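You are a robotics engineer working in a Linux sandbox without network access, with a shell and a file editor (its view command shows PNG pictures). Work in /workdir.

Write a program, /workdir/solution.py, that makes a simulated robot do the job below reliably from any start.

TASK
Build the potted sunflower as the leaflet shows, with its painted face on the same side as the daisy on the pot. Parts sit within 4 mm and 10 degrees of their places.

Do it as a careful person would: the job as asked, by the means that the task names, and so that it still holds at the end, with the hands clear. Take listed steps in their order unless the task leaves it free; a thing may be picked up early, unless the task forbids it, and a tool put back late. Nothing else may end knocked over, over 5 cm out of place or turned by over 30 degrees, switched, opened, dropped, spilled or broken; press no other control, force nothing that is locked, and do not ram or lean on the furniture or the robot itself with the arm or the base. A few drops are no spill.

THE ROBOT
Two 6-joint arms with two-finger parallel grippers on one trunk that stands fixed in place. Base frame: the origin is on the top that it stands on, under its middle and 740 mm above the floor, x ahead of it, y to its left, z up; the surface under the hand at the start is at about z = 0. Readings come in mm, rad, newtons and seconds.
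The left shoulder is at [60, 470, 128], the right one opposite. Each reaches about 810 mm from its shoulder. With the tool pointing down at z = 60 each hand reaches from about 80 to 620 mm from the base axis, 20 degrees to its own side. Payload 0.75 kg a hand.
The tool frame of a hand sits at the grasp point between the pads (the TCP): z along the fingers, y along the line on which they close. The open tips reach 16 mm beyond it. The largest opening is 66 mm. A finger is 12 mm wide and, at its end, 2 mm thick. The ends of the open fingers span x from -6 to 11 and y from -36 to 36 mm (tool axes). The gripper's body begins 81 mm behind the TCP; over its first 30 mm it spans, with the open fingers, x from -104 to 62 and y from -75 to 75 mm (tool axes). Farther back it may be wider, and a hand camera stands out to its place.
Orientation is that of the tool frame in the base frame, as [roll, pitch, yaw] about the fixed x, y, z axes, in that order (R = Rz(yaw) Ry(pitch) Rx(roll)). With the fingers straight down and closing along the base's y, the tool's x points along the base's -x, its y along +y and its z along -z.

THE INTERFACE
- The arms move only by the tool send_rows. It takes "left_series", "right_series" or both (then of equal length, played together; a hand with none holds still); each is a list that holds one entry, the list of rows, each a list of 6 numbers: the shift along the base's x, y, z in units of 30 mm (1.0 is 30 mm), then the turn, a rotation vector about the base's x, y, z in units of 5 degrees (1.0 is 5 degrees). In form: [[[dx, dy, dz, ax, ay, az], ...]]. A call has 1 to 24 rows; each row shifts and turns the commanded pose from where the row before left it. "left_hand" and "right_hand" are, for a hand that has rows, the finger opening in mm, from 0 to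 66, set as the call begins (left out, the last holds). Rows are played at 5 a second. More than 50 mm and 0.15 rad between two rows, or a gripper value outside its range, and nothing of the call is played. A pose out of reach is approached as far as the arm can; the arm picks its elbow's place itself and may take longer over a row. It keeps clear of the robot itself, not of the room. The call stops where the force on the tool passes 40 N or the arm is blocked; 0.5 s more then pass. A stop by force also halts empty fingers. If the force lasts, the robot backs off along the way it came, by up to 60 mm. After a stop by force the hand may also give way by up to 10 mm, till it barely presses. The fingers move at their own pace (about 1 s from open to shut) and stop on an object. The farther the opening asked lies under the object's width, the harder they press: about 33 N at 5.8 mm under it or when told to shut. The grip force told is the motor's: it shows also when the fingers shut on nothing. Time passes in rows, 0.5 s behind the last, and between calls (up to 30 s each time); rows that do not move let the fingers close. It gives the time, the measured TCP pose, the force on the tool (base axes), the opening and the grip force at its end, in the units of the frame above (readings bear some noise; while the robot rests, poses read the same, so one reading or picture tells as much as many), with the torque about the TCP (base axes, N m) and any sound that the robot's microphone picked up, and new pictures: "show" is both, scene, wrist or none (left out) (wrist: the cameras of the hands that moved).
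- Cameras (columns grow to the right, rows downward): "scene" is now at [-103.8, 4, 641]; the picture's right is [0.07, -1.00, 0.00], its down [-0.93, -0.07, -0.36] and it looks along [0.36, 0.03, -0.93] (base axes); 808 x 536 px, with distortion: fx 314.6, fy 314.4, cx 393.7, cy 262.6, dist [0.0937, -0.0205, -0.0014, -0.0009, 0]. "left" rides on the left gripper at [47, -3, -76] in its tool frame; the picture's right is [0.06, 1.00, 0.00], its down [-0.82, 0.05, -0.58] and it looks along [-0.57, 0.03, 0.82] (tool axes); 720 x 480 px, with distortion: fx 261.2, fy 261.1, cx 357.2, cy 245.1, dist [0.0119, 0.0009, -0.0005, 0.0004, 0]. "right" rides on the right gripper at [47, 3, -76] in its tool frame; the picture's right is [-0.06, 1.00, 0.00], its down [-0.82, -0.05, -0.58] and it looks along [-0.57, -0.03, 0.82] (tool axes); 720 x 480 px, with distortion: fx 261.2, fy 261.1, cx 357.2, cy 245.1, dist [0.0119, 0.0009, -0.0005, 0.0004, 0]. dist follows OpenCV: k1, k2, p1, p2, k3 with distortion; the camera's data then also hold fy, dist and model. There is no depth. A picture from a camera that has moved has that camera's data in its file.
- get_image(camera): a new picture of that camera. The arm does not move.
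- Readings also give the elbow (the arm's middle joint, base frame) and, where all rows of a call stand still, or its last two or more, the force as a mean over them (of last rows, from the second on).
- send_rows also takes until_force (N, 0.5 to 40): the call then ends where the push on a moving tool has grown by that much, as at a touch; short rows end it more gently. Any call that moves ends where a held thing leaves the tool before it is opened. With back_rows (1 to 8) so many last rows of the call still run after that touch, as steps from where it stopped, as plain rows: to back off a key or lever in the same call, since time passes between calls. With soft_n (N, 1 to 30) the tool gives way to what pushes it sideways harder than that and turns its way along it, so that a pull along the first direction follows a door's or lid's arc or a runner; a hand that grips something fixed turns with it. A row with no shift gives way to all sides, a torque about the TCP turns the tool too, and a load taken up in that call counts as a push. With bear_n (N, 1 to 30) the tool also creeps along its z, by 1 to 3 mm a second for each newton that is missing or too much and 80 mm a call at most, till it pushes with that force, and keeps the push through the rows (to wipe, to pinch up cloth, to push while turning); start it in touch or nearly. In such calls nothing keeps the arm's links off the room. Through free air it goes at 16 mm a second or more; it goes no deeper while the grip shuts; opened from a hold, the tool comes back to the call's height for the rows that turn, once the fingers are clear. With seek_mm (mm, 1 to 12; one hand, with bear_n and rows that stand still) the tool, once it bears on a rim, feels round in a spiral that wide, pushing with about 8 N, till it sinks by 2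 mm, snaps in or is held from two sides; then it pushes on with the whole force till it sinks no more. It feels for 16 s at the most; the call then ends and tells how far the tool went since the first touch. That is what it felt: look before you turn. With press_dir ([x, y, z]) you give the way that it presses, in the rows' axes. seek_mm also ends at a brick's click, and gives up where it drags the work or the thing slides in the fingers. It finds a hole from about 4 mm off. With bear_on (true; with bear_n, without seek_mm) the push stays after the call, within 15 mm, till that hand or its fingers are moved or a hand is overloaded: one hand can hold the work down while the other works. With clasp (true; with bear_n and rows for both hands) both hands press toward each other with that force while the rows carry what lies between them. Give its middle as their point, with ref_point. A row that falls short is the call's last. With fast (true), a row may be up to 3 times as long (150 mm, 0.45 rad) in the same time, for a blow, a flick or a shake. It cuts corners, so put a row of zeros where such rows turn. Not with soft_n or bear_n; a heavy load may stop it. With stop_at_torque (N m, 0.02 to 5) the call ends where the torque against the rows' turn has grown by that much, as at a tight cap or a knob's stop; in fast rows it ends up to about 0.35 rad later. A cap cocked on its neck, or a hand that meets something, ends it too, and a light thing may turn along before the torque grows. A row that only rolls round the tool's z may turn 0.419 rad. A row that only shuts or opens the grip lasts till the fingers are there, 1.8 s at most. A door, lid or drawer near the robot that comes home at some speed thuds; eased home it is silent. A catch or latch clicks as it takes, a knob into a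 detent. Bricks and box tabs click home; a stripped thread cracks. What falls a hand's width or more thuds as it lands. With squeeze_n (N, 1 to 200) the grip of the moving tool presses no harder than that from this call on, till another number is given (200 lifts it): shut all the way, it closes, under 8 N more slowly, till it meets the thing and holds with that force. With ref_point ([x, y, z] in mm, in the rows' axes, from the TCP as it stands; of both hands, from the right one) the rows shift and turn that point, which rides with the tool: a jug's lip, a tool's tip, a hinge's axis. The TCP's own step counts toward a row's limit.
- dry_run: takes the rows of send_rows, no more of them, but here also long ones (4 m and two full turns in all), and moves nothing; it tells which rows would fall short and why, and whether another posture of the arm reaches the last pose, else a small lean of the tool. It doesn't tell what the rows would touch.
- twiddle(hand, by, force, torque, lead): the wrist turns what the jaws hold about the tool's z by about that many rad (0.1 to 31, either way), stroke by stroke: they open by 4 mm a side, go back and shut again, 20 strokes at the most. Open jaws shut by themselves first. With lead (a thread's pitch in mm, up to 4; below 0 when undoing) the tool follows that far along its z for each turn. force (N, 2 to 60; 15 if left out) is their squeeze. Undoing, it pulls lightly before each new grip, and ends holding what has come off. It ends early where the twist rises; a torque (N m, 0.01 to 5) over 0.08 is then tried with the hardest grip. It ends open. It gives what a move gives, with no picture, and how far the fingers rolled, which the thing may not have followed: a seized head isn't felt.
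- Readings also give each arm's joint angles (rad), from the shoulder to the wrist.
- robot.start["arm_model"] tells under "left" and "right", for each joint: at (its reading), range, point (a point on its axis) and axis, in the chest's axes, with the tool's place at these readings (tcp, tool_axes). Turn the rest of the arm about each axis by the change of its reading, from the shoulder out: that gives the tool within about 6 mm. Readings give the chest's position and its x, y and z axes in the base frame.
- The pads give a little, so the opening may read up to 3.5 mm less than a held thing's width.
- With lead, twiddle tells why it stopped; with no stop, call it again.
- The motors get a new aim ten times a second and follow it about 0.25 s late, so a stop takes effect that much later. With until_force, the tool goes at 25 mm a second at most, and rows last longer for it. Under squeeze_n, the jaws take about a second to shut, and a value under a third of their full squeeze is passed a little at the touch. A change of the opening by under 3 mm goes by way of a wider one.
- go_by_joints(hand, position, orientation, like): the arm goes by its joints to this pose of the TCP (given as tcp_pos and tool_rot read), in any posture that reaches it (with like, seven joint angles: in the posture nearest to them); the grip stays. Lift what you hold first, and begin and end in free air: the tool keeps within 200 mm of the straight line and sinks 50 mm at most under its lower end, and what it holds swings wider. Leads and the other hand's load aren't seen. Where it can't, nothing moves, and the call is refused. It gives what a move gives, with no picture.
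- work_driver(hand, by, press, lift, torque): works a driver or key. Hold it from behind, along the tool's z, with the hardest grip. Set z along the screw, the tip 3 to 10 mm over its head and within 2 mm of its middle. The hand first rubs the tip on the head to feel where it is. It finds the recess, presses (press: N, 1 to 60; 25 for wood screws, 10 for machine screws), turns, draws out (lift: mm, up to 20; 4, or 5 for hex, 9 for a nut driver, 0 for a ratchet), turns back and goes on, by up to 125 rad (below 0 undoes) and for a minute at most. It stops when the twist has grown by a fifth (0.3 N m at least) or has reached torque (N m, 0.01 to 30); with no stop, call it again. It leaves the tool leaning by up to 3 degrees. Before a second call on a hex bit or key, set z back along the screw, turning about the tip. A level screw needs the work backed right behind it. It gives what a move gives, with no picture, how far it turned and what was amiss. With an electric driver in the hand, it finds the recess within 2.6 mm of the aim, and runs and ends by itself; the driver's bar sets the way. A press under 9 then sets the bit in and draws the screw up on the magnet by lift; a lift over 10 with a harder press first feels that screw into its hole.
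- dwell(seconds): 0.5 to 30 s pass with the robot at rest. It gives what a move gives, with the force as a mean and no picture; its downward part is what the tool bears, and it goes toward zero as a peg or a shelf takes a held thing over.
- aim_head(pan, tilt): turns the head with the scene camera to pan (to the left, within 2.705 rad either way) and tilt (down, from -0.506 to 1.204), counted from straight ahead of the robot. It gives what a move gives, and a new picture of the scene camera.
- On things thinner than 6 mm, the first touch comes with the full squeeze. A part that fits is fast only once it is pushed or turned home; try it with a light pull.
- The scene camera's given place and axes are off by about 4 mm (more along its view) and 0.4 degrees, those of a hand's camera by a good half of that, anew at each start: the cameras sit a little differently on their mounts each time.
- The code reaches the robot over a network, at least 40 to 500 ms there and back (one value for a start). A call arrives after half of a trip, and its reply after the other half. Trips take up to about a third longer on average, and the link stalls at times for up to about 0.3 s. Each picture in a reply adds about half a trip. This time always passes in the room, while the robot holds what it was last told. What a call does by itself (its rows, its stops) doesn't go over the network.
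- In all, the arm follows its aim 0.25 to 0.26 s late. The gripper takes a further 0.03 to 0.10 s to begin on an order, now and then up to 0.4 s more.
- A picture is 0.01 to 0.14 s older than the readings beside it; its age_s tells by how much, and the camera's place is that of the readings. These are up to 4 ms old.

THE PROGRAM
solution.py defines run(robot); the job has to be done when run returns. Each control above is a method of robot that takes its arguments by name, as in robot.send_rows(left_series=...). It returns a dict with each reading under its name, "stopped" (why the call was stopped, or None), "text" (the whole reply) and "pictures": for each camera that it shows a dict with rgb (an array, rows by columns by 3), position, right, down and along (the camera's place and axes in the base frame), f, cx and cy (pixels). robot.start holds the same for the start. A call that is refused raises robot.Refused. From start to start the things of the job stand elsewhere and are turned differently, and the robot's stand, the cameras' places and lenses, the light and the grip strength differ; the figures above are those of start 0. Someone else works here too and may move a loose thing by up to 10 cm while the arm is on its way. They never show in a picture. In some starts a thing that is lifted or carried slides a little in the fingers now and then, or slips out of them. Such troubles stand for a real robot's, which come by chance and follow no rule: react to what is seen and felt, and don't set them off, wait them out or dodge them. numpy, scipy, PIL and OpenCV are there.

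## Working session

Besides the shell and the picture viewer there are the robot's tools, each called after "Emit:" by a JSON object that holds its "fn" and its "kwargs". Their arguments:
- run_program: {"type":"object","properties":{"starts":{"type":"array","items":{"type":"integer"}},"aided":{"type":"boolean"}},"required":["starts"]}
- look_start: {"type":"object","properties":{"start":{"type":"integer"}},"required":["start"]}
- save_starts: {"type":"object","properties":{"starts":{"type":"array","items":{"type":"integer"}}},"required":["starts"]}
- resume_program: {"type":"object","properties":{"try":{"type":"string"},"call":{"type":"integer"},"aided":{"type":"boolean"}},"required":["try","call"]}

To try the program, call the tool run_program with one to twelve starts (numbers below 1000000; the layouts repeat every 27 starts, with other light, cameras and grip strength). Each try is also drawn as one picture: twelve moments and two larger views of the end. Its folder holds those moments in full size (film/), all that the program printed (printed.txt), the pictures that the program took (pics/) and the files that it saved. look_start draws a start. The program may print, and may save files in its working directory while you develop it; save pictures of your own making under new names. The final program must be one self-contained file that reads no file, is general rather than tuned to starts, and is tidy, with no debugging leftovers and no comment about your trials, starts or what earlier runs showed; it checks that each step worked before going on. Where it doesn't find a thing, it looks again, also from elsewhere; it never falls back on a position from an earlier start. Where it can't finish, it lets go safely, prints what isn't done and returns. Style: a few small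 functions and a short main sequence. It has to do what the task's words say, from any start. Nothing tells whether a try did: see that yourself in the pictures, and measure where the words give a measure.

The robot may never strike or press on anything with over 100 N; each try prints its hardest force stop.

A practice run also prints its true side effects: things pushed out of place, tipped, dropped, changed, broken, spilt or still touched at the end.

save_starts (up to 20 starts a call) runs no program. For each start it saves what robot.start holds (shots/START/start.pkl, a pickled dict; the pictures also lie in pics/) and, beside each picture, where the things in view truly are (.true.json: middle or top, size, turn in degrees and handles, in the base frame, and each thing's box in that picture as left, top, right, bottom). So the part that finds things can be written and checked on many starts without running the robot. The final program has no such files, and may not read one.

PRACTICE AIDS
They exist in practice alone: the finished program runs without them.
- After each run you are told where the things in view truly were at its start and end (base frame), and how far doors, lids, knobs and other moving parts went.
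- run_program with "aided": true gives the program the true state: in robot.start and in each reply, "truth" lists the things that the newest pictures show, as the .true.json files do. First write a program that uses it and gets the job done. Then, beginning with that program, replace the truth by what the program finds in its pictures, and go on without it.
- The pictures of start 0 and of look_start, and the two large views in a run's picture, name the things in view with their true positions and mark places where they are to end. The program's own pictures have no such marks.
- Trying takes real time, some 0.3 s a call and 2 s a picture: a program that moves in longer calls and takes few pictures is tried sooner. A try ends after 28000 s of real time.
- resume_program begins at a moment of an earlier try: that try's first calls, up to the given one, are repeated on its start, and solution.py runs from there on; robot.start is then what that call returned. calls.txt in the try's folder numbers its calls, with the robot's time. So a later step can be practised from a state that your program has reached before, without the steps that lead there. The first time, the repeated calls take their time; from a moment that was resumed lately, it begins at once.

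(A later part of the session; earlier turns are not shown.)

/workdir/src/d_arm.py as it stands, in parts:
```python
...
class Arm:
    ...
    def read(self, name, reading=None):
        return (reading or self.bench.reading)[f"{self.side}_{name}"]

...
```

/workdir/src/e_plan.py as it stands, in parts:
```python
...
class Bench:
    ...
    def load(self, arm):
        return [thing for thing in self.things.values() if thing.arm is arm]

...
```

View /workdir/runs/019_start8/fit_0081_039_measure_pot.jpg

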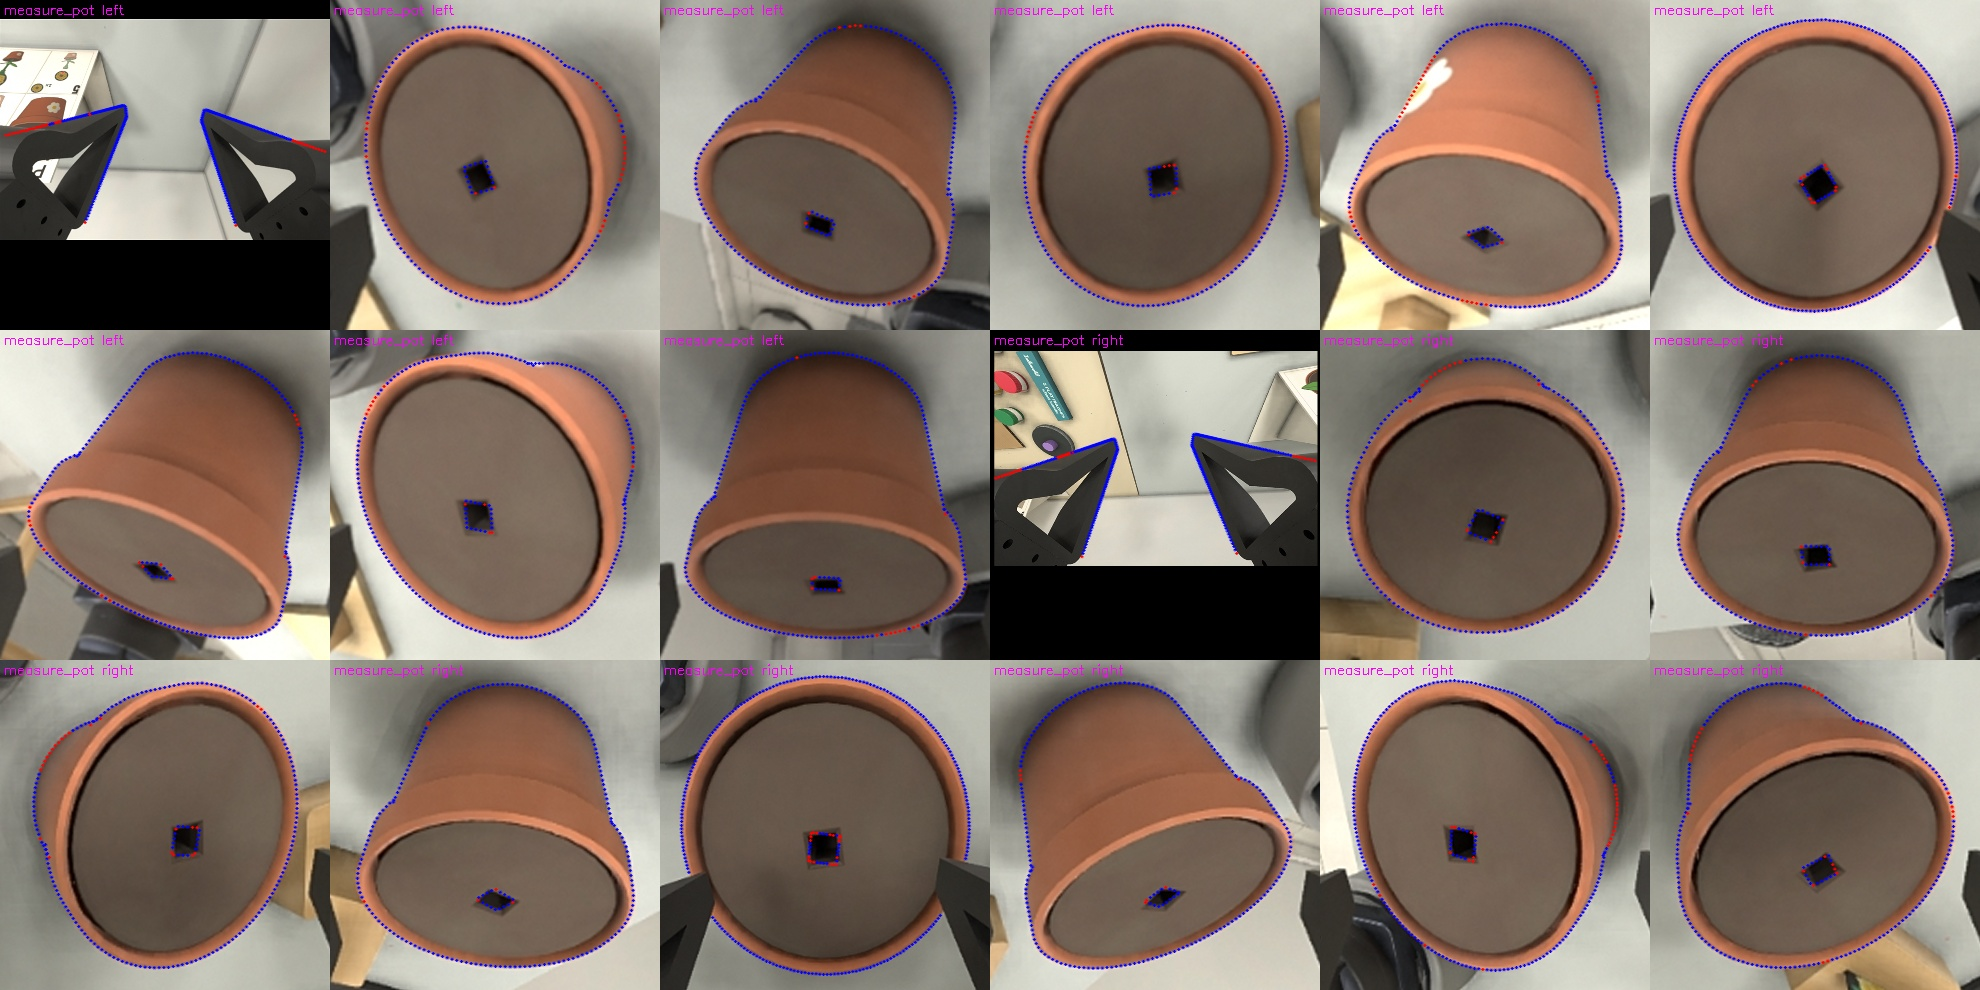

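```bash
cd /workdir && cat tmp/t26.py; cat tools/shape.py; cat tools/build.sh
```

```text
exec(open('/workdir/tools/shape.py').read())
import re,time
np.set_printoptions(precision=1)
class B(FakeBench): pass
for d in sys.argv[1:]:
    R=pickle.load(open(d+'/log.pkl','rb')); b=B(R[0]); b.left,b.right=b.arms; L=open(d+'/log.txt').read()
    end=int(re.search(r'\[(\d+) \d+s\] measure_pot \[\]',L)[1]); beg=max(int(c) for c in re.findall(r'\[(\d+) \d+s\] survey',L) if int(c)<end)
    T={}
    for r in R[:end]:
        for t in r.get('truth') or []: T[t['name']]=t
    b.reading=R[beg]; head=Shot(R[beg]['pictures']['scene'],R[beg],b.arms); b.things={}
    for n in KINDS:
        f=candidates(head,*KINDS[n],list(b.things.values()))
        if f and f[0][0]>.42: record(b,n,Thing(KINDS[n][0],f[0][1]))
    pot=b.things['pot']; sights=[]; pe=lambda:(pot.centre()-T['daisy pot']['centre'])[:2]
    out=f'{d[5:]:12} rough {pe()}'
    for k,arm in enumerate(b.arms):
        shots=[Shot(R[c]['pictures'][arm.side],R[c],b.arms,arm) for c in range(beg+1,end) if arm.side in (R[c].get('pictures') or {})]
        b.shoot=lambda a:[shots[0]]; own=sight_fingers(b,arm)
        for s in shots[-8:]:
            if aim(s,pot,70,3)>.4: own.append((s,pot)); fit(own,arm.unknown,b.things.values(),reaches=(8,5,3))
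            else: out+=' MISS'
        sights+=own
    errors=b.left.unknown+b.right.unknown
    fit(sights,[pot.doubt(Guess([.01,.01,30,8,8,.01]))]+errors,b.things.values(),reaches=(4,3,2))
    shots=[s for s,t in sights if t is pot]
    pot.doubt(Guess([.01,.01,30,8,8,.01])); pot.frame=pot.frame@pose(daisy_turn(b,shots)*Z)
    fit(sights,[pot.guess]+errors,b.things.values(),reaches=(3,2,2,2))
    out+=f' pot-only {pe()}'
    b.reading=R[end]; head=Shot(R[end]['pictures']['scene'],R[end],b.arms); aim(head,pot,8)
    f=candidates(head,*KINDS['stem'],[pot]); stem=Thing(STEM,f[0][1]); b.things['stem']=stem; se=lambda:(stem.centre()-T['square stem']['centre'])
    out+=f' stem0 {se()}'; t=time.process_time()
    c=fit(sights+[(s,stem) for s in shots],[pot.guess,stem.doubt(Guess([1,1,30,8,8,3]))]+errors,b.things.values(),reaches=(12,8,6,4,3,2,2))
    print(out,'-> pot',pe(),'stem',se(),'yaw',round((yaw_of(pot.pose())-T['daisy pot']['yaw']+180)%360-180,1),'share',round(share(c[:len(sights)]),2),np.sum(c[len(sights):][:8],0),np.sum(c[len(sights):][8:],0),f'{time.process_time()-t:.0f}s',b.left.offsets.value[:3],b.right.offsets.value[:3],flush=True)
"""dev helpers: overlay + shape parameter fitting"""
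import pickle,sys,os
os.environ.setdefault('OMP_NUM_THREADS','1')
src=''.join(open('/workdir/src/'+f).read() for f in sorted(os.listdir('/workdir/src')) if f.endswith('.py'))
exec(compile(src,'src','exec'))
np.set_printoptions(precision=2,suppress=True,linewidth=200)
def overlay(shot,things,others=(),box=None,sc=3,size=420,label=''):
    mask=layers(shot,list(things)+list(others)); pts=[]
    for t in things:
        for tint,p,px,n in outline(shot,t,mask):
            o,th=find_edges(shot,tint,px,n,2); pts+=list(zip(px,th&(abs(o)<1.2)))
    if box is None:
        a=np.array([p for p,_ in pts]) if pts else np.array([[0,0],[720,480]]); c=(a.min(0)+a.max(0))/2; r=(a.max(0)-a.min(0)).max()/2+12; box=(c[0]-r,c[1]-r,2*r)
    sc=size/box[2]; M=np.array([[sc,0,-box[0]*sc],[0,sc,-box[1]*sc]])
    im=cv2.warpAffine(np.ascontiguousarray(shot.lens['rgb'][...,::-1]),M,(size,size),flags=cv2.INTER_CUBIC)
    for p,ok in pts: cv2.circle(im,tuple(np.int32((M[:,:2]@p+M[:,2])*8)),9,(255,0,0) if ok else (0,0,255),-1,cv2.LINE_AA,3)
    cv2.putText(im,label,(3,14),0,.45,(255,0,255),1)
    return im
def mosaic(ims,cols,name='/workdir/tmp/m.png'):
    ims=list(ims)
    while len(ims)%cols: ims.append(ims[0]*0)
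    cv2.imwrite(name,np.vstack([np.hstack(ims[i:i+cols]) for i in range(0,len(ims),cols)]))
def shapefit(sights,guesses,makers,p0,others=(),iters=6,sig=3.0,reach=3,swell=0.002):
    """makers: {thing: f(p)->shape}. Joint Gauss-Newton on poses + shape parameters."""
    p=np.array(p0,float); shots=list(dict.fromkeys(s for s,_ in sights)); things=list(dict.fromkeys([t for _,t in sights]+list(others)))
    guesses=list(guesses)+[s.slack for s in shots]; spread=np.concatenate([g.spread for g in guesses]+[np.broadcast_to(sig,len(p)),[swell]])
    for it in range(iters):
        for t,f in makers.items(): t.shape=f(p)
        rows=[];mis=[]; masks={s:layers(s,things) for s in shots}
        for s,t in sights:
            lev=leverage(s,t,guesses); seen=s.relative(t); full=t.shape
            var=[makers[t](p+0.05*e) for e in np.eye(len(p))] if t in makers else None
            for k in range(len(full)):
                t.shape=[full[k]]
                for tint,pt,px,n in outline(s,t,masks[s]):
                    o,th=find_edges(s,tint,px,n,reach); sl=np.c_[n,-(n*pt[:,:2]).sum(1)/pt[:,2]]*s.lens['f']/pt[:,2:]
                    def sup(c):
                        r=s.project(rim(moved(seen,c))); e=np.roll(r,-1,0)-r; ok=norm(e,axis=1)>1e-6; nn=(e[:,::-1]*[1,-1])[ok]/norm(e[ok],axis=1)[:,None]
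                        return -((px[:,None]-r[ok])*nn).sum(2).max(1)
                    D=np.array([(sup(v[k][2])-sup(full[k][2]))/0.05 for v in var]).T if var else np.zeros((len(o),len(p)))
                    rows.append(np.c_[np.c_[np.cross(pt,sl),sl]@lev,D,np.ones(len(o))][th]); mis.append(o[th])
            t.shape=full
        rows=np.vstack(rows);mis=np.concatenate(mis); val=np.concatenate([g.value for g in guesses]+[p-p0,[0]]); step=val*0
        for scale in np.geomspace(reach,0.7,5):
            w=rows.T/(1+((mis-rows@step)/scale)**2)**2/.36; step=np.linalg.solve(w@rows+np.diag(spread**-2.),w@mis-val/spread**2)
        for g,c in zip(guesses,step[:6*len(guesses)].reshape(-1,6)): g.value+=c
        p+=step[6*len(guesses):-1]
    for t,f in makers.items(): t.shape=f(p)
    print('p',p,'swell',step[-1].round(2),'med px',np.median(abs(mis-rows@step)).round(3),'n',len(mis))
    return p
import json
class FakeBench:
    def __init__(b,st):
        b.robot=b; b.start=b.reading=st; b.arms=[Arm(b,s) for s in('left','right')]
def truth(n):
    T={}
    for c in('scene','left','right'): T.update({t['name']:t for t in json.load(open(f'/workdir/shots/{n}/pics/000_{c}.true.json'))['things']})
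    return T
def start(n):
    st=pickle.load(open(f'/workdir/shots/{n}/start.pkl','rb')); return st,Shot(st['pictures']['scene'],st,FakeBench(st).arms),truth(n)
#!/bin/bash
cd /workdir; cat src/*.py > solution.py; for f in "$@"; do echo >> solution.py; cat $f >> solution.py; done; python -m py_compile solution.py && wc -l solution.py
```

```bash
cd /workdir && ls runs/019_start11/fit_05* runs/019_start9/fit_04* runs/019_start6/fit_05*; grep -n "^\[5[3-7][0-9]" runs/019_start11/log.txt | grep -v TRUTH | cut -c1-330
```

```text
runs/019_start11/fit_0500_091_sight_in.jpg
runs/019_start11/fit_0516_092_best_fit.jpg
runs/019_start11/fit_0516_093_best_fit.jpg
runs/019_start11/fit_0516_094_best_fit.jpg
runs/019_start11/fit_0516_095_best_fit.jpg
runs/019_start11/fit_0516_096_best_fit.jpg
runs/019_start11/fit_0516_097_best_fit.jpg
runs/019_start11/fit_0516_098_best_fit.jpg
runs/019_start11/fit_0516_099_best_fit.jpg
runs/019_start11/fit_0521_100_pick.jpg
runs/019_start11/fit_0546_101_sight_in.jpg
runs/019_start11/fit_0551_102_sight_in.jpg
runs/019_start11/fit_0578_103_sight_in.jpg
runs/019_start11/fit_0578_104_sight_in.jpg
runs/019_start11/fit_0594_105_best_fit.jpg
runs/019_start11/fit_0594_106_best_fit.jpg
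runs/019_start11/fit_0594_107_best_fit.jpg
runs/019_start11/fit_0594_108_best_fit.jpg
runs/019_start11/fit_0594_109_best_fit.jpg
runs/019_start6/fit_0524_086_sight_in.jpg
runs/019_start6/fit_0524_087_sight_in.jpg
runs/019_start6/fit_0524_088_sight_in.jpg
runs/019_start6/fit_0524_089_sight_in.jpg
runs/019_start6/fit_0524_090_sight_in.jpg
runs/019_start6/fit_0524_091_sight_in.jpg
runs/019_start6/fit_0524_092_sight_in.jpg
runs/019_start6/fit_0524_093_sight_in.jpg
runs/019_start6/fit_0538_094_best_fit.jpg
runs/019_start6/fit_0538_095_best_fit.jpg
runs/019_start6/fit_0538_096_best_fit.jpg
runs/019_start6/fit_0538_097_best_fit.jpg
runs/019_start6/fit_0538_098_best_fit.jpg
runs/019_start6/fit_0538_099_best_fit.jpg
runs/019_start6/fit_0538_100_best_fit.jpg
runs/019_start6/fit_0538_101_best_fit.jpg
runs/019_start6/fit_0546_102_pick.jpg
runs/019_start6/fit_0569_103_sight_in.jpg
runs/019_start6/fit_0581_104_sight_in.jpg
runs/019_start9/fit_0408_073_best_fit.jpg
runs/019_start9/fit_0408_074_best_fit.jpg
runs/019_start9/fit_0408_075_best_fit.jpg
runs/019_start9/fit_0408_076_best_fit.jpg
runs/019_start9/fit_0408_077_best_fit.jpg
runs/019_start9/fit_0414_078_pick.jpg
runs/019_start9/fit_0442_079_sight_in.jpg
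runs/019_start9/fit_0447_080_sight_in.jpg
runs/019_start9/fit_0472_081_sight_in.jpg
runs/019_start9/fit_0486_082_best_fit.jpg
runs/019_start9/fit_0486_083_best_fit.jpg
runs/019_start9/fit_0486_084_best_fit.jpg
runs/019_start9/fit_0486_085_best_fit.jpg
runs/019_start9/fit_0486_086_best_fit.jpg
runs/019_start9/fit_0486_087_best_fit.jpg
runs/019_start9/fit_0492_088_pick.jpg
runs/019_start9/fit_0492_089_pick.jpg
runs/019_start9/fit_0492_090_pick.jpg
335:[534 1056s]   glide left (6, 22) -> True 5 calls, miss [-0.3  0.   0.1  0.3 -0.2 -0.1] w 0.0
336:[534 1056s]       (-0.3 1.6 -25.5 F-2) (-0.3 1.7 -18.2 F-4) (-0.5 2.0 -10.6 F-4) (-0.1 1.4 -3.2 F-3) (0.3 -0.2 -0.1 F-5)
338:[535 1056s]   glide left (15, 22) -> True 1 calls, miss [ 0.  -0.1 -0.1  1.1  1.   1. ] w 0.0
339:[535 1056s] pick ['disc'] 1.0s  clip[-6.5 -0.3 -1.3]y179.5t0.0/0 disc[-2.6  2.4 -0.4]y0.0t1.9/88
341:[537 1059s]   settle left (2, 4) -> None 0 calls, miss [ 0.1  0.   0.1  0.5 -0.9  2.4] w 0.0
342:[546 1082s] fit sight_in ['disc', 'clip'] 152/174 100/104 155/156 87/97 131/167 42/42 [-0.3 -0.   0.4  4.4 -0.2 -0.4] [-0.1  0.1  0.3 -0.2  0.7  0.7]
343:[546 1082s] sight_in ['disc'] 1.0s  clip[-7.   0.2 -0.6]y179.8t0.2/0 disc[-7.   0.5 -0. ]y0.1t0.1/90
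347:[549 1085s]   glide left (8,) -> True 3 calls, miss [ 0.2  0.  -0.1 -1.5 -0.6 -1.2] w 0.0
348:[550 1086s]   settle left (0.7, 2) -> None 1 calls, miss [ 0.2  0.   0.1 -0.4 -0.4 -0.8] w 0.0
349:[551 1087s] fit sight_in ['disc', 'clip'] 153/174 99/103 154/154 86/96 146/146 90/94 127/165 32/33 [ 0.1 -0.   0.   0.7  0.2 -0.6] [ 0.1 -0.  -0.  -0.6 -0.   0.5]
350:[551 1087s] sight_in ['disc'] 1.6s  clip[-7.5 -0.  -0.1]y179.8t0.1/0 disc[-7.   0.1  0.7]y-0.2t0.1/90
351:[559 1097s]   settle left (0.45, 2) -> None 8 calls, miss [-0.1 -0.   0.1  0.8  0.   0.3] w 0.0
355:[567 1104s]   glide left (2, 7) -> True 8 calls, miss [ 0.  -0.   0.3  0.4  0.6 -0.6] w 0.0
356:[567 1104s]       (0.8 -0.5 14.7 F3) (0.4 0.0 11.0 F3) (0.2 -0.4 9.3 F3) (0.2 -0.6 7.2 F2) (0.2 -0.1 6.0 F2) (1.0 0.6 3.2 F3) (0.8 0.5 2.3 F2) (0.4 0.6 -0.6 F3)
357:[568 1105s]   glide left (7, 10) -> True 1 calls, miss [ 0.1  0.  -0.1  0.4 -0.4 -0.3] w 0.0
358:[568 1105s]       (0.4 -0.4 -0.3 F3)
359:[572 1109s]   glide left (2, 7) -> True 4 calls, miss [-0.4 -0.  -0.2 -1.1  0.8  2.7] w 0.0
360:[572 1109s]       (-0.3 -0.2 5.9 F2) (-0.9 0.1 3.6 F2) (-0.8 -0.0 2.9 F4) (-1.1 0.8 2.7 F5)
361:[576 1115s]   glide left (15, 22) -> True 2 calls, miss [ 0.2  0.1 -0.1 -0.6  1.6 -1.5] w 28.0
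362:[577 1117s] let_go ['disc'] 0.1s  disc[-10.3   1.6   0.1]y-0.4t1.9/88
363:[578 1118s] place ['disc'] 5.6s 
364:[578 1118s] fit sight_in ['disc', 'clip'] 86/86 47/52 51/242 44/50 [-0.3 -0.   0.2  1.9 -1.4 -0.6] [ 0.1 -0.  -0.1  0.5 -0.9 -0. ]
365:[578 1118s] fit sight_in ['disc', 'clip'] 24/77 46/55 189/235 42/51 [-0.7  0.   0.  10.5 -2.5 -0. ] [ 0.2 -0.   0.4 -2.2 -1.3  0.6]
366:[578 1118s] sight_in ['disc'] 1.3s  clip[-9.1 -1.1  0.5]y-179.8t0.2/0 disc[0.4 3.3 0.1]y-0.3t2.6/88
367:[578 1118s] is_seated ['disc'] 1.3s False [12.1  2.  -0.9] [-2.8  0.2 -0.5]
368:[578 1118s] VARIANT 1.5 2 [12.1  2.  -0.9] [-2.8  0.2 -0.5] true [  2.1   2.4 218. ] 88
```

```bash
cd /workdir && python3 -c "
import cv2,numpy as np
fs=['runs/019_start11/fit_0578_103_sight_in.jpg','runs/019_start11/fit_0578_104_sight_in.jpg','runs/019_start9/fit_0472_081_sight_in.jpg','runs/019_start6/fit_0524_086_sight_in.jpg','runs/019_start6/fit_0524_093_sight_in.jpg','runs/019_start7/fit_0528_'+[f for f in __import__('os').listdir('runs/019_start7') if f.startswith('fit_0528')][0][9:]]
ims=[cv2.imread(f) for f in fs]; print([i.shape for i in ims])
cv2.imwrite('tmp/m.png',np.vstack([np.hstack(ims[i:i+2]) for i in (0,2,4)]))"
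```

```text
[(330, 660, 3), (330, 660, 3), (330, 660, 3), (330, 660, 3), (330, 660, 3), (330, 660, 3)]
```

View /workdir/tmp/m.png

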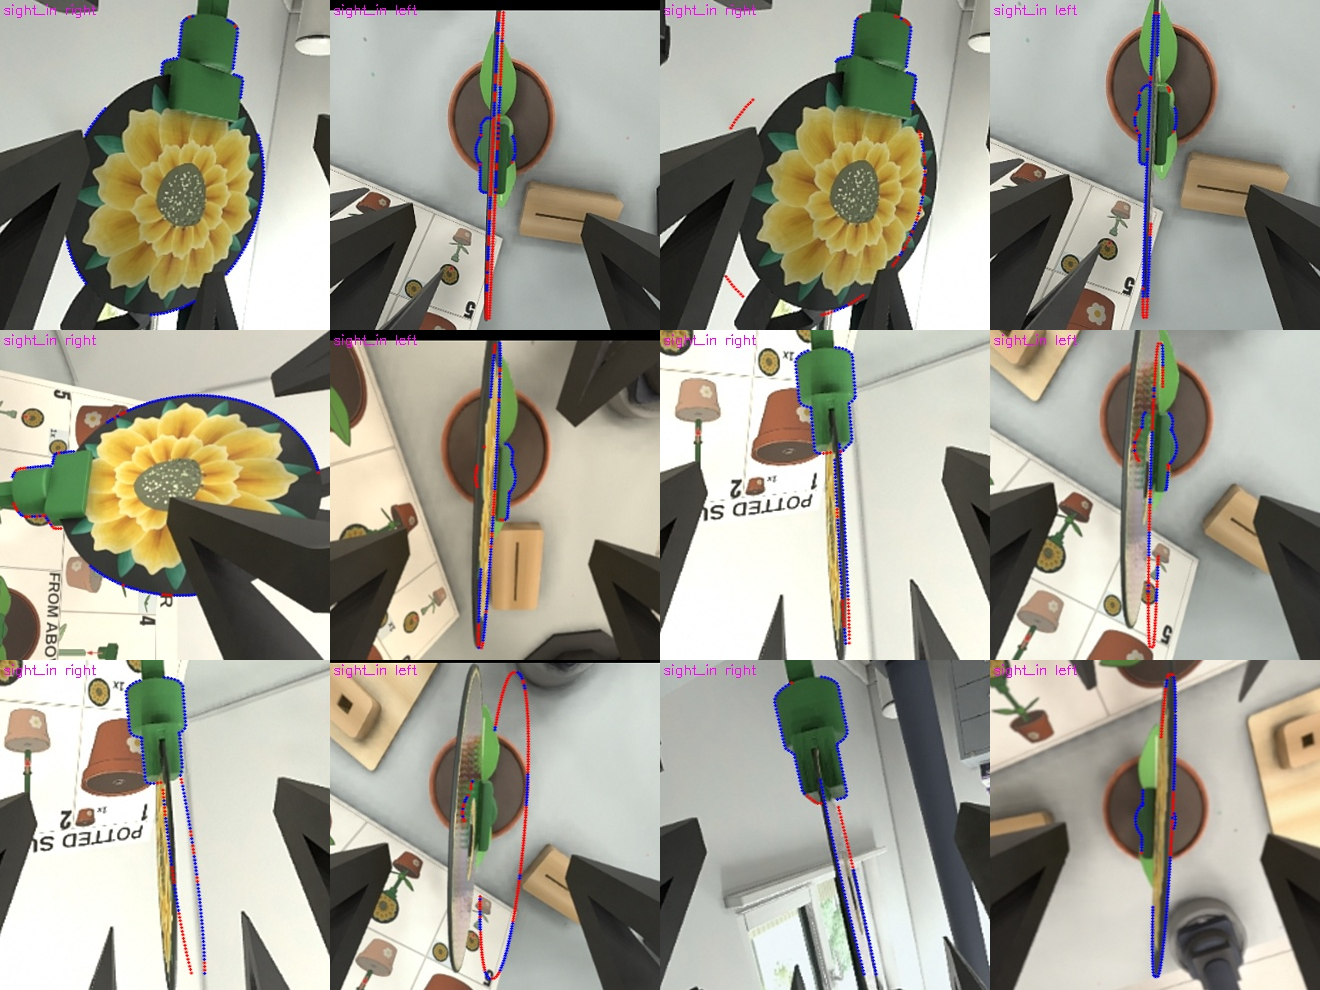

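```bash
cd /workdir && cat > tmp/t40.py <<'E'
import pickle,sys,re,numpy as np
for d in sys.argv[1:]:
    R=pickle.load(open(d+'/log.pkl','rb')); L=open(d+'/log.txt').read()
    ends=[int(c) for c in re.findall(r"\[(\d+) \d+s\] let_go \['disc'\]",L)]
    print(d); T={}; last=None
    for i,r in enumerate(R):
        for t in r.get('truth') or []: T[t['name']]=t
        e=[c for c in ends if c-7<=i<=c+22]
        if not e: continue
        P,D,C=T['daisy pot'],T['sunflower disc'],T['disc clip']; a=np.radians(-P['yaw']); Rm=np.array([[np.cos(a),-np.sin(a)],[np.sin(a),np.cos(a)]])
        s=f"d{np.round(Rm@np.subtract(D['centre'],P['centre'])[:2],1)} z{D['centre'][2]:.0f} t{D['tilt']} c{np.round(Rm@np.subtract(C['centre'],P['centre'])[:2],1)} t{C['tilt']}"
        if s!=last or i==e[0]-7: print('  ' if i>e[0]-7 else ' *',i-e[0],f"{r['t']:.0f}s w{r['left_grip_width']}",s)
        last=s
E
python3 tmp/t40.py runs/019_start{6,7,9,10,11} runs/018_start{2,3,4,5,17}
```

```text
runs/019_start6
 * -7 829s w0.0 d[1.2 1.6] z254 t90 c[0. 0.] t0
   -6 830s w0.0 d[1.1 3. ] z254 t89 c[-0.2  1.4] t0
   -5 830s w0.0 d[1.8 2.4] z254 t89 c[1.2 1.6] t1
   -4 832s w4.1 d[1.2 1.6] z254 t89 c[0. 0.] t0
   -3 835s w28.0 d[ 1.1 -3.4] z254 t93 c[0. 0.] t0
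 * -7 973s w0.0 d[0. 0.] z254 t90 c[0. 0.] t0
   -6 974s w0.0 d[-0.2  1.4] z254 t90 c[0.6 0.8] t0
   -5 975s w0.0 d[-0.2  1.4] z254 t89 c[0. 0.] t0
   -4 976s w3.8 d[ 0.8 -0.6] z254 t91 c[0. 0.] t0
   -3 979s w28.1 d[ 1.1 -3.4] z254 t93 c[0. 0.] t0
 * -7 1114s w0.2 d[1.1 3. ] z254 t88 c[-0.2  1.4] t0
   -6 1115s w0.2 d[1.1 3. ] z254 t88 c[-0.8  0.6] t1
   -5 1117s w4.2 d[1.1 3. ] z254 t88 c[0.6 0.8] t0
 * -7 1243s w0.0 d[-0.3  2.8] z256 t90 c[0.4 2.2] t1
   -6 1244s w0.0 d[-0.3  2.8] z254 t90 c[0.4 2.2] t1
   -5 1245s w0.0 d[0.3 3.6] z254 t89 c[0.3 3.6] t1
   -4 1247s w3.9 d[0.3 3.6] z254 t87 c[-0.2  1.4] t0
   -3 1249s w28.0 d[0.4 2.2] z254 t88 c[0. 0.] t0
 * -7 1370s w0.0 d[1.5 5.2] z254 t89 c[0.3 3.6] t2
   -6 1371s w0.0 d[1.5 5.2] z254 t89 c[-0.5  4.2] t2
   -5 1372s w0.0 d[0.7 5.8] z254 t89 c[-0.5  4.2] t2
   -4 1374s w4.1 d[0.7 5.8] z254 t88 c[0.3 3.6] t1
   -3 1377s w28.2 d[1.3 6.6] z254 t88 c[0.3 3.6] t2
runs/019_start7
 * -7 830s w0.0 d[0.2 2.2] z254 t90 c[-0.4  0.9] t0
   -6 832s w0.0 d[0.6 1.3] z254 t89 c[-0.4  0.9] t0
   -5 834s w4.1 d[1.5 1.7] z254 t89 c[0.9 0.4] t0
 * -7 1004s w0.1 d[1.2 2.6] z254 t89 c[-0.7  1.9] t1
   -6 1005s w0.1 d[0.8 3.5] z254 t89 c[-0.7  1.9] t1
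   -5 1007s w4.0 d[-1.3  0.6] z254 t90 c[-0.4  0.9] t0
   -4 1010s w28.2 d[-1.1  2.8] z254 t88 c[-0.4  0.9] t0
 * -7 1171s w0.0 d[-0.4  0.9] z254 t89 c[0. 0.] t0
   -6 1172s w0.0 d[0.2 2.2] z254 t88 c[0. 0.] t0
   -5 1174s w4.2 d[-1.1  2.8] z254 t87 c[0. 0.] t0
   -4 1177s w28.2 d[-1.4  3.7] z254 t87 c[0. 0.] t0
 * -7 1315s w0.0 d[-0.6  7.3] z254 t89 c[-0.9  5. ] t3
   -6 1316s w0.0 d[-0.6  7.3] z254 t89 c[-0.9  5. ] t2
   -5 1318s w4.1 d[-0.9  5. ] z254 t89 c[-0.1  3.2] t1
   -4 1321s w28.5 d[-1.2 -2.6] z254 t93 c[-0.4  0.9] t0
 * -7 1502s w0.1 d[  98.3 -296.8] z60 t90 c[0. 0.] t0
   -5 1506s w4.1 d[ 110.4 -302.7] z60 t90 c[0. 0.] t0
runs/019_start9
 * -7 704s w0.2 d[0.6 2.2] z254 t89 c[0.8 1.2] t0
   -5 707s w3.9 d[-0.6  2.9] z254 t88 c[0.8 1.2] t0
 * -7 825s w0.0 d[0.8 1.2] z255 t89 c[0.8 1.2] t0
   -6 826s w0.0 d[-0.2  1. ] z254 t89 c[0.8 1.2] t0
   -5 827s w0.0 d[-0.2  1. ] z254 t90 c[0.8 1.2] t0
   -4 828s w4.2 d[-0.4  2. ] z254 t89 c[0.8 1.2] t0
   -3 831s w27.9 d[-0.8  3.9] z254 t87 c[0.8 1.2] t0
   18 889s w65.9 d[ 0.6 -2.9] z254 t94 c[1.  0.2] t0
   19 890s w65.9 d[ 0.6 -2.9] z254 t94 c[0.8 1.2] t0
   22 898s w65.9 d[ 0.6 -2.9] z254 t94 c[1.  0.2] t0
runs/019_start10
 * -7 769s w0.0 d[0. 0.] z254 t90 c[0. 0.] t0
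   -6 770s w0.0 d[-0.6  0.8] z254 t91 c[-0.6  0.8] t1
   -5 772s w4.0 d[ 1.2 -1.6] z254 t91 c[ 0.6 -0.8] t0
   -4 775s w28.3 d[ 0.9 -4.4] z254 t94 c[ 0.6 -0.8] t0
 * -7 904s w0.2 d[-0.2 -1.4] z254 t90 c[-0.2 -1.4] t0
   -6 905s w0.2 d[ 0.4 -2.2] z254 t90 c[ 0.6 -0.8] t0
   -5 907s w3.9 d[ 1.2 -1.6] z254 t90 c[ 0.6 -0.8] t0
   -4 909s w28.0 d[ 0.6 -0.8] z254 t90 c[ 0.6 -0.8] t0
runs/019_start11
 * -7 830s w0.0 d[1.5 3.7] z255 t89 c[0.7 1.9] t1
   -6 831s w0.0 d[2.1 2.4] z254 t89 c[0.4 0.9] t1
   -5 832s w0.0 d[1.1 2.8] z254 t88 c[0.4 0.9] t1
   -4 834s w3.8 d[0.7 1.9] z254 t88 c[0. 0.] t0
 * -7 969s w0.1 d[0.7 1.9] z254 t90 c[0.4 0.9] t0
   -6 970s w0.1 d[0.7 1.9] z254 t89 c[0.4 0.9] t0
   -5 970s w0.1 d[0.7 1.9] z254 t89 c[0.4 0.9] t1
   -4 972s w3.9 d[1.1 2.8] z254 t87 c[0.4 0.9] t0
 * -7 1107s w0.0 d[-0.4  4.5] z255 t88 c[-0.2  2.2] t1
   -6 1108s w0.0 d[-0.7  3.5] z254 t88 c[0.4 0.9] t0
   -5 1109s w0.0 d[-0.4  4.5] z254 t88 c[-0.2  2.2] t1
   -4 1110s w3.9 d[0.2 3.2] z254 t88 c[0.4 0.9] t0
   -3 1113s w28.0 d[2.1 2.4] z254 t88 c[0.4 0.9] t0
 * -7 1232s w0.0 d[-0.2  2.2] z254 t90 c[-0.2  2.2] t1
   -6 1232s w0.0 d[0.7 1.9] z254 t89 c[0.4 0.9] t0
   -5 1234s w4.1 d[0.7 1.9] z254 t89 c[0. 0.] t0
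   -4 1237s w27.8 d[ 0.7 -3.5] z254 t93 c[0. 0.] t0
 * -7 1355s w0.0 d[1.3 0.6] z254 t88 c[-0.4 -0.9] t1
   -6 1356s w0.0 d[0.4 0.9] z254 t88 c[-1.3 -0.6] t1
   -5 1358s w3.7 d[1.1 2.8] z254 t87 c[0. 0.] t0
   -4 1360s w28.1 d[0.6 4.1] z254 t86 c[0.4 0.9] t0
runs/018_start2
 * -7 644s w0.2 d[-0.6  1.3] z254 t88 c[0. 0.] t0
   -6 645s w0.2 d[-2.2  2.9] z254 t88 c[-0.6  1.3] t0
   -5 646s w0.2 d[0.  3.2] z254 t88 c[0.3 0.9] t0
   -4 648s w28.1 d[0.  3.2] z254 t88 c[0. 0.] t0
runs/018_start3
 * -7 784s w0.0 d[0.6 2.9] z254 t89 c[1.2 0.8] t0
   -5 785s w0.0 d[-0.6  2.2] z254 t89 c[0. 0.] t0
   -4 787s w28.3 d[0.4 2. ] z254 t89 c[ 1.  -0.2] t0
runs/018_start4
 * -7 788s w0.1 d[1. 1.] z256 t89 c[1. 0.] t0
   -6 789s w0.1 d[1. 1.] z254 t89 c[1. 0.] t0
   -5 790s w0.1 d[1. 2.] z254 t89 c[1. 0.] t0
   -4 791s w0.1 d[1. 2.] z254 t88 c[1. 0.] t1
   -3 794s w27.9 d[ 1. -3.] z254 t93 c[ 1. -1.] t0
runs/018_start5
 * -7 782s w0.0 d[-2.1  2.4] z254 t88 c[-0.4  0.9] t0
   -5 784s w0.0 d[-2.1  2.4] z254 t88 c[0. 0.] t1
   -4 786s w27.9 d[0.6 1.3] z254 t88 c[0. 0.] t0
runs/018_start17
 * -7 760s w66.0 d[0.3 3. ] z255 t89 c[0.2 2. ] t0
   -6 761s w66.0 d[-0.6  4.1] z254 t89 c[-0.8  2.1] t1
   -5 762s w66.0 d[-0.6  4.1] z254 t89 c[-1.8  2.2] t1
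   -4 764s w66.0 d[-1.3 -2.9] z254 t94 c[-1.   0.1] t0
```

```bash
cd /workdir && grep "^\[621 \|^\[694 " runs/019_start6/log.txt | cut -c1-160; grep "^\[486 " runs/019_start9/log.txt | cut -c1-160; python3 -c "
import cv2,numpy as np,glob
g=lambda p:sorted(glob.glob(p))
fs=[g('runs/019_start6/fit_0621*')[i] for i in (0,-4)]+[g('runs/019_start6/fit_0694*')[i] for i in (0,-4)]+[g('runs/019_start9/fit_0486*')[i] for i in (0,-4)]
ims=[cv2.imread(f) for f in fs]; print([i.shape for i in ims])
cv2.imwrite('tmp/m.png',np.vstack([np.hstack(ims[i:i+2]) for i in (0,2,4)]))"
```

```text
[621 1160s] fit best_fit ['disc', 'disc'] 47/122 65/123 96/130 [-0.4 -0.   0.5 -1.9  3.  -6.6]
[621 1160s] fit best_fit ['disc', 'disc'] 39/50 0/69 0/0 [-11.9  -0.   -8.8   2.9  -4.6   8.2]
[621 1160s] fit best_fit ['disc', 'disc'] 19/42 36/46 10/63 [ -2.6   0.   -6.4  -4.1   0.  -10.6]
[621 1160s] fit best_fit ['disc', 'disc'] 47/121 66/123 96/130 [ 0.  -0.   0.  -0.   0.  -0.2]
[621 1160s] fit best_fit ['disc', 'disc'] 34/111 10/127 26/130 [  6.3   0.  -12.7  -4.1   3.6   2.2]
[621 1160s] fit best_fit ['disc', 'disc'] 39/107 54/115 26/115 [ 3.4  0.   6.2 -9.5 -1.1 -0.2]
[621 1160s] fit best_fit ['disc', 'disc'] 36/126 10/152 14/120 [ 0.3 -0.   4.6 -1.9 -2.5 -2. ]
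[621 1160s] shows_face [] 0.0s True
[621 1160s] locate ['disc'] 9.0s  disc[-6.1 -3.2 -7.4]y0.5t0.1/88
[694 1289s] fit best_fit ['disc', 'disc'] 45/119 82/97 52/108 [ 0.3 -0.  -0.7 -4.6  5.2 -7.6]
[694 1289s] fit best_fit ['disc', 'disc'] 40/49 0/44 12/70 [ -8.5  -0.   -4.4 -12.3   1.8   7. ]
[694 1289s] fit best_fit ['disc', 'disc'] 10/40 44/44 7/48 [-0.5 -0.  -3.4 -2.4 -4.8 28. ]
[694 1289s] fit best_fit ['disc', 'disc'] 1/55 0/55 35/45 [-12.    0.   -7.4   5.4  -6.5   9.8]
[694 1289s] fit best_fit ['disc', 'disc'] 45/118 82/98 51/108 [-0.  -0.  -0.  -0.5  0.   0.1]
[694 1289s] fit best_fit ['disc', 'disc'] 39/116 10/107 15/110 [ 7.6 -0.  -1.2  4.3 -0.2  4.3]
[694 1289s] fit best_fit ['disc', 'disc'] 22/104 18/101 25/91 [  1.1   0.    1.6  -9.6   2.  -11.2]
[694 1289s] fit best_fit ['disc', 'disc'] 11/94 2/110 22/116 [ 7.8  0.  -3.2  9.9  2.4 10.8]
[694 1289s] shows_face [] 0.0s True
[694 1289s] locate ['disc'] 9.7s  disc[-10.   -2.4  -8.2]y-1.9t0.6/88
[486 873s] fit best_fit ['disc', 'disc'] 53/120 58/137 54/112 [ 1.4 -0.  -0.9 -1.   6.7 -8.4]
[486 873s] fit best_fit ['disc', 'disc'] 27/56 22/51 48/54 [ 5.7  0.   4.6  6.4 -1.6 14.7]
[486 873s] fit best_fit ['disc', 'disc'] 25/55 23/51 48/53 [ 0.  -0.  -0.1  0.2 -0.4  1.2]
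[486 873s] fit best_fit ['disc', 'disc'] 19/54 15/55 16/51 [-6.5 -0.   0.2 -0.8 -6.   1.6]
[486 873s] fit best_fit ['disc', 'disc'] 19/52 22/38 24/49 [12.5  0.  11.6 12.  18.9 -3.8]
[486 873s] fit best_fit ['disc', 'disc'] 15/55 0/25 16/55 [ -7.    0.    0.6  -6.  -10.2  -9.7]
[486 873s] shows_face [] 0.0s False
[486 873s] locate ['disc'] 6.7s  disc[  69.7  -81.3 -168.2]y-167.5t5.8/87
[(330, 990, 3), (330, 990, 3), (330, 990, 3), (330, 990, 3), (330, 990, 3), (330, 990, 3)]
```

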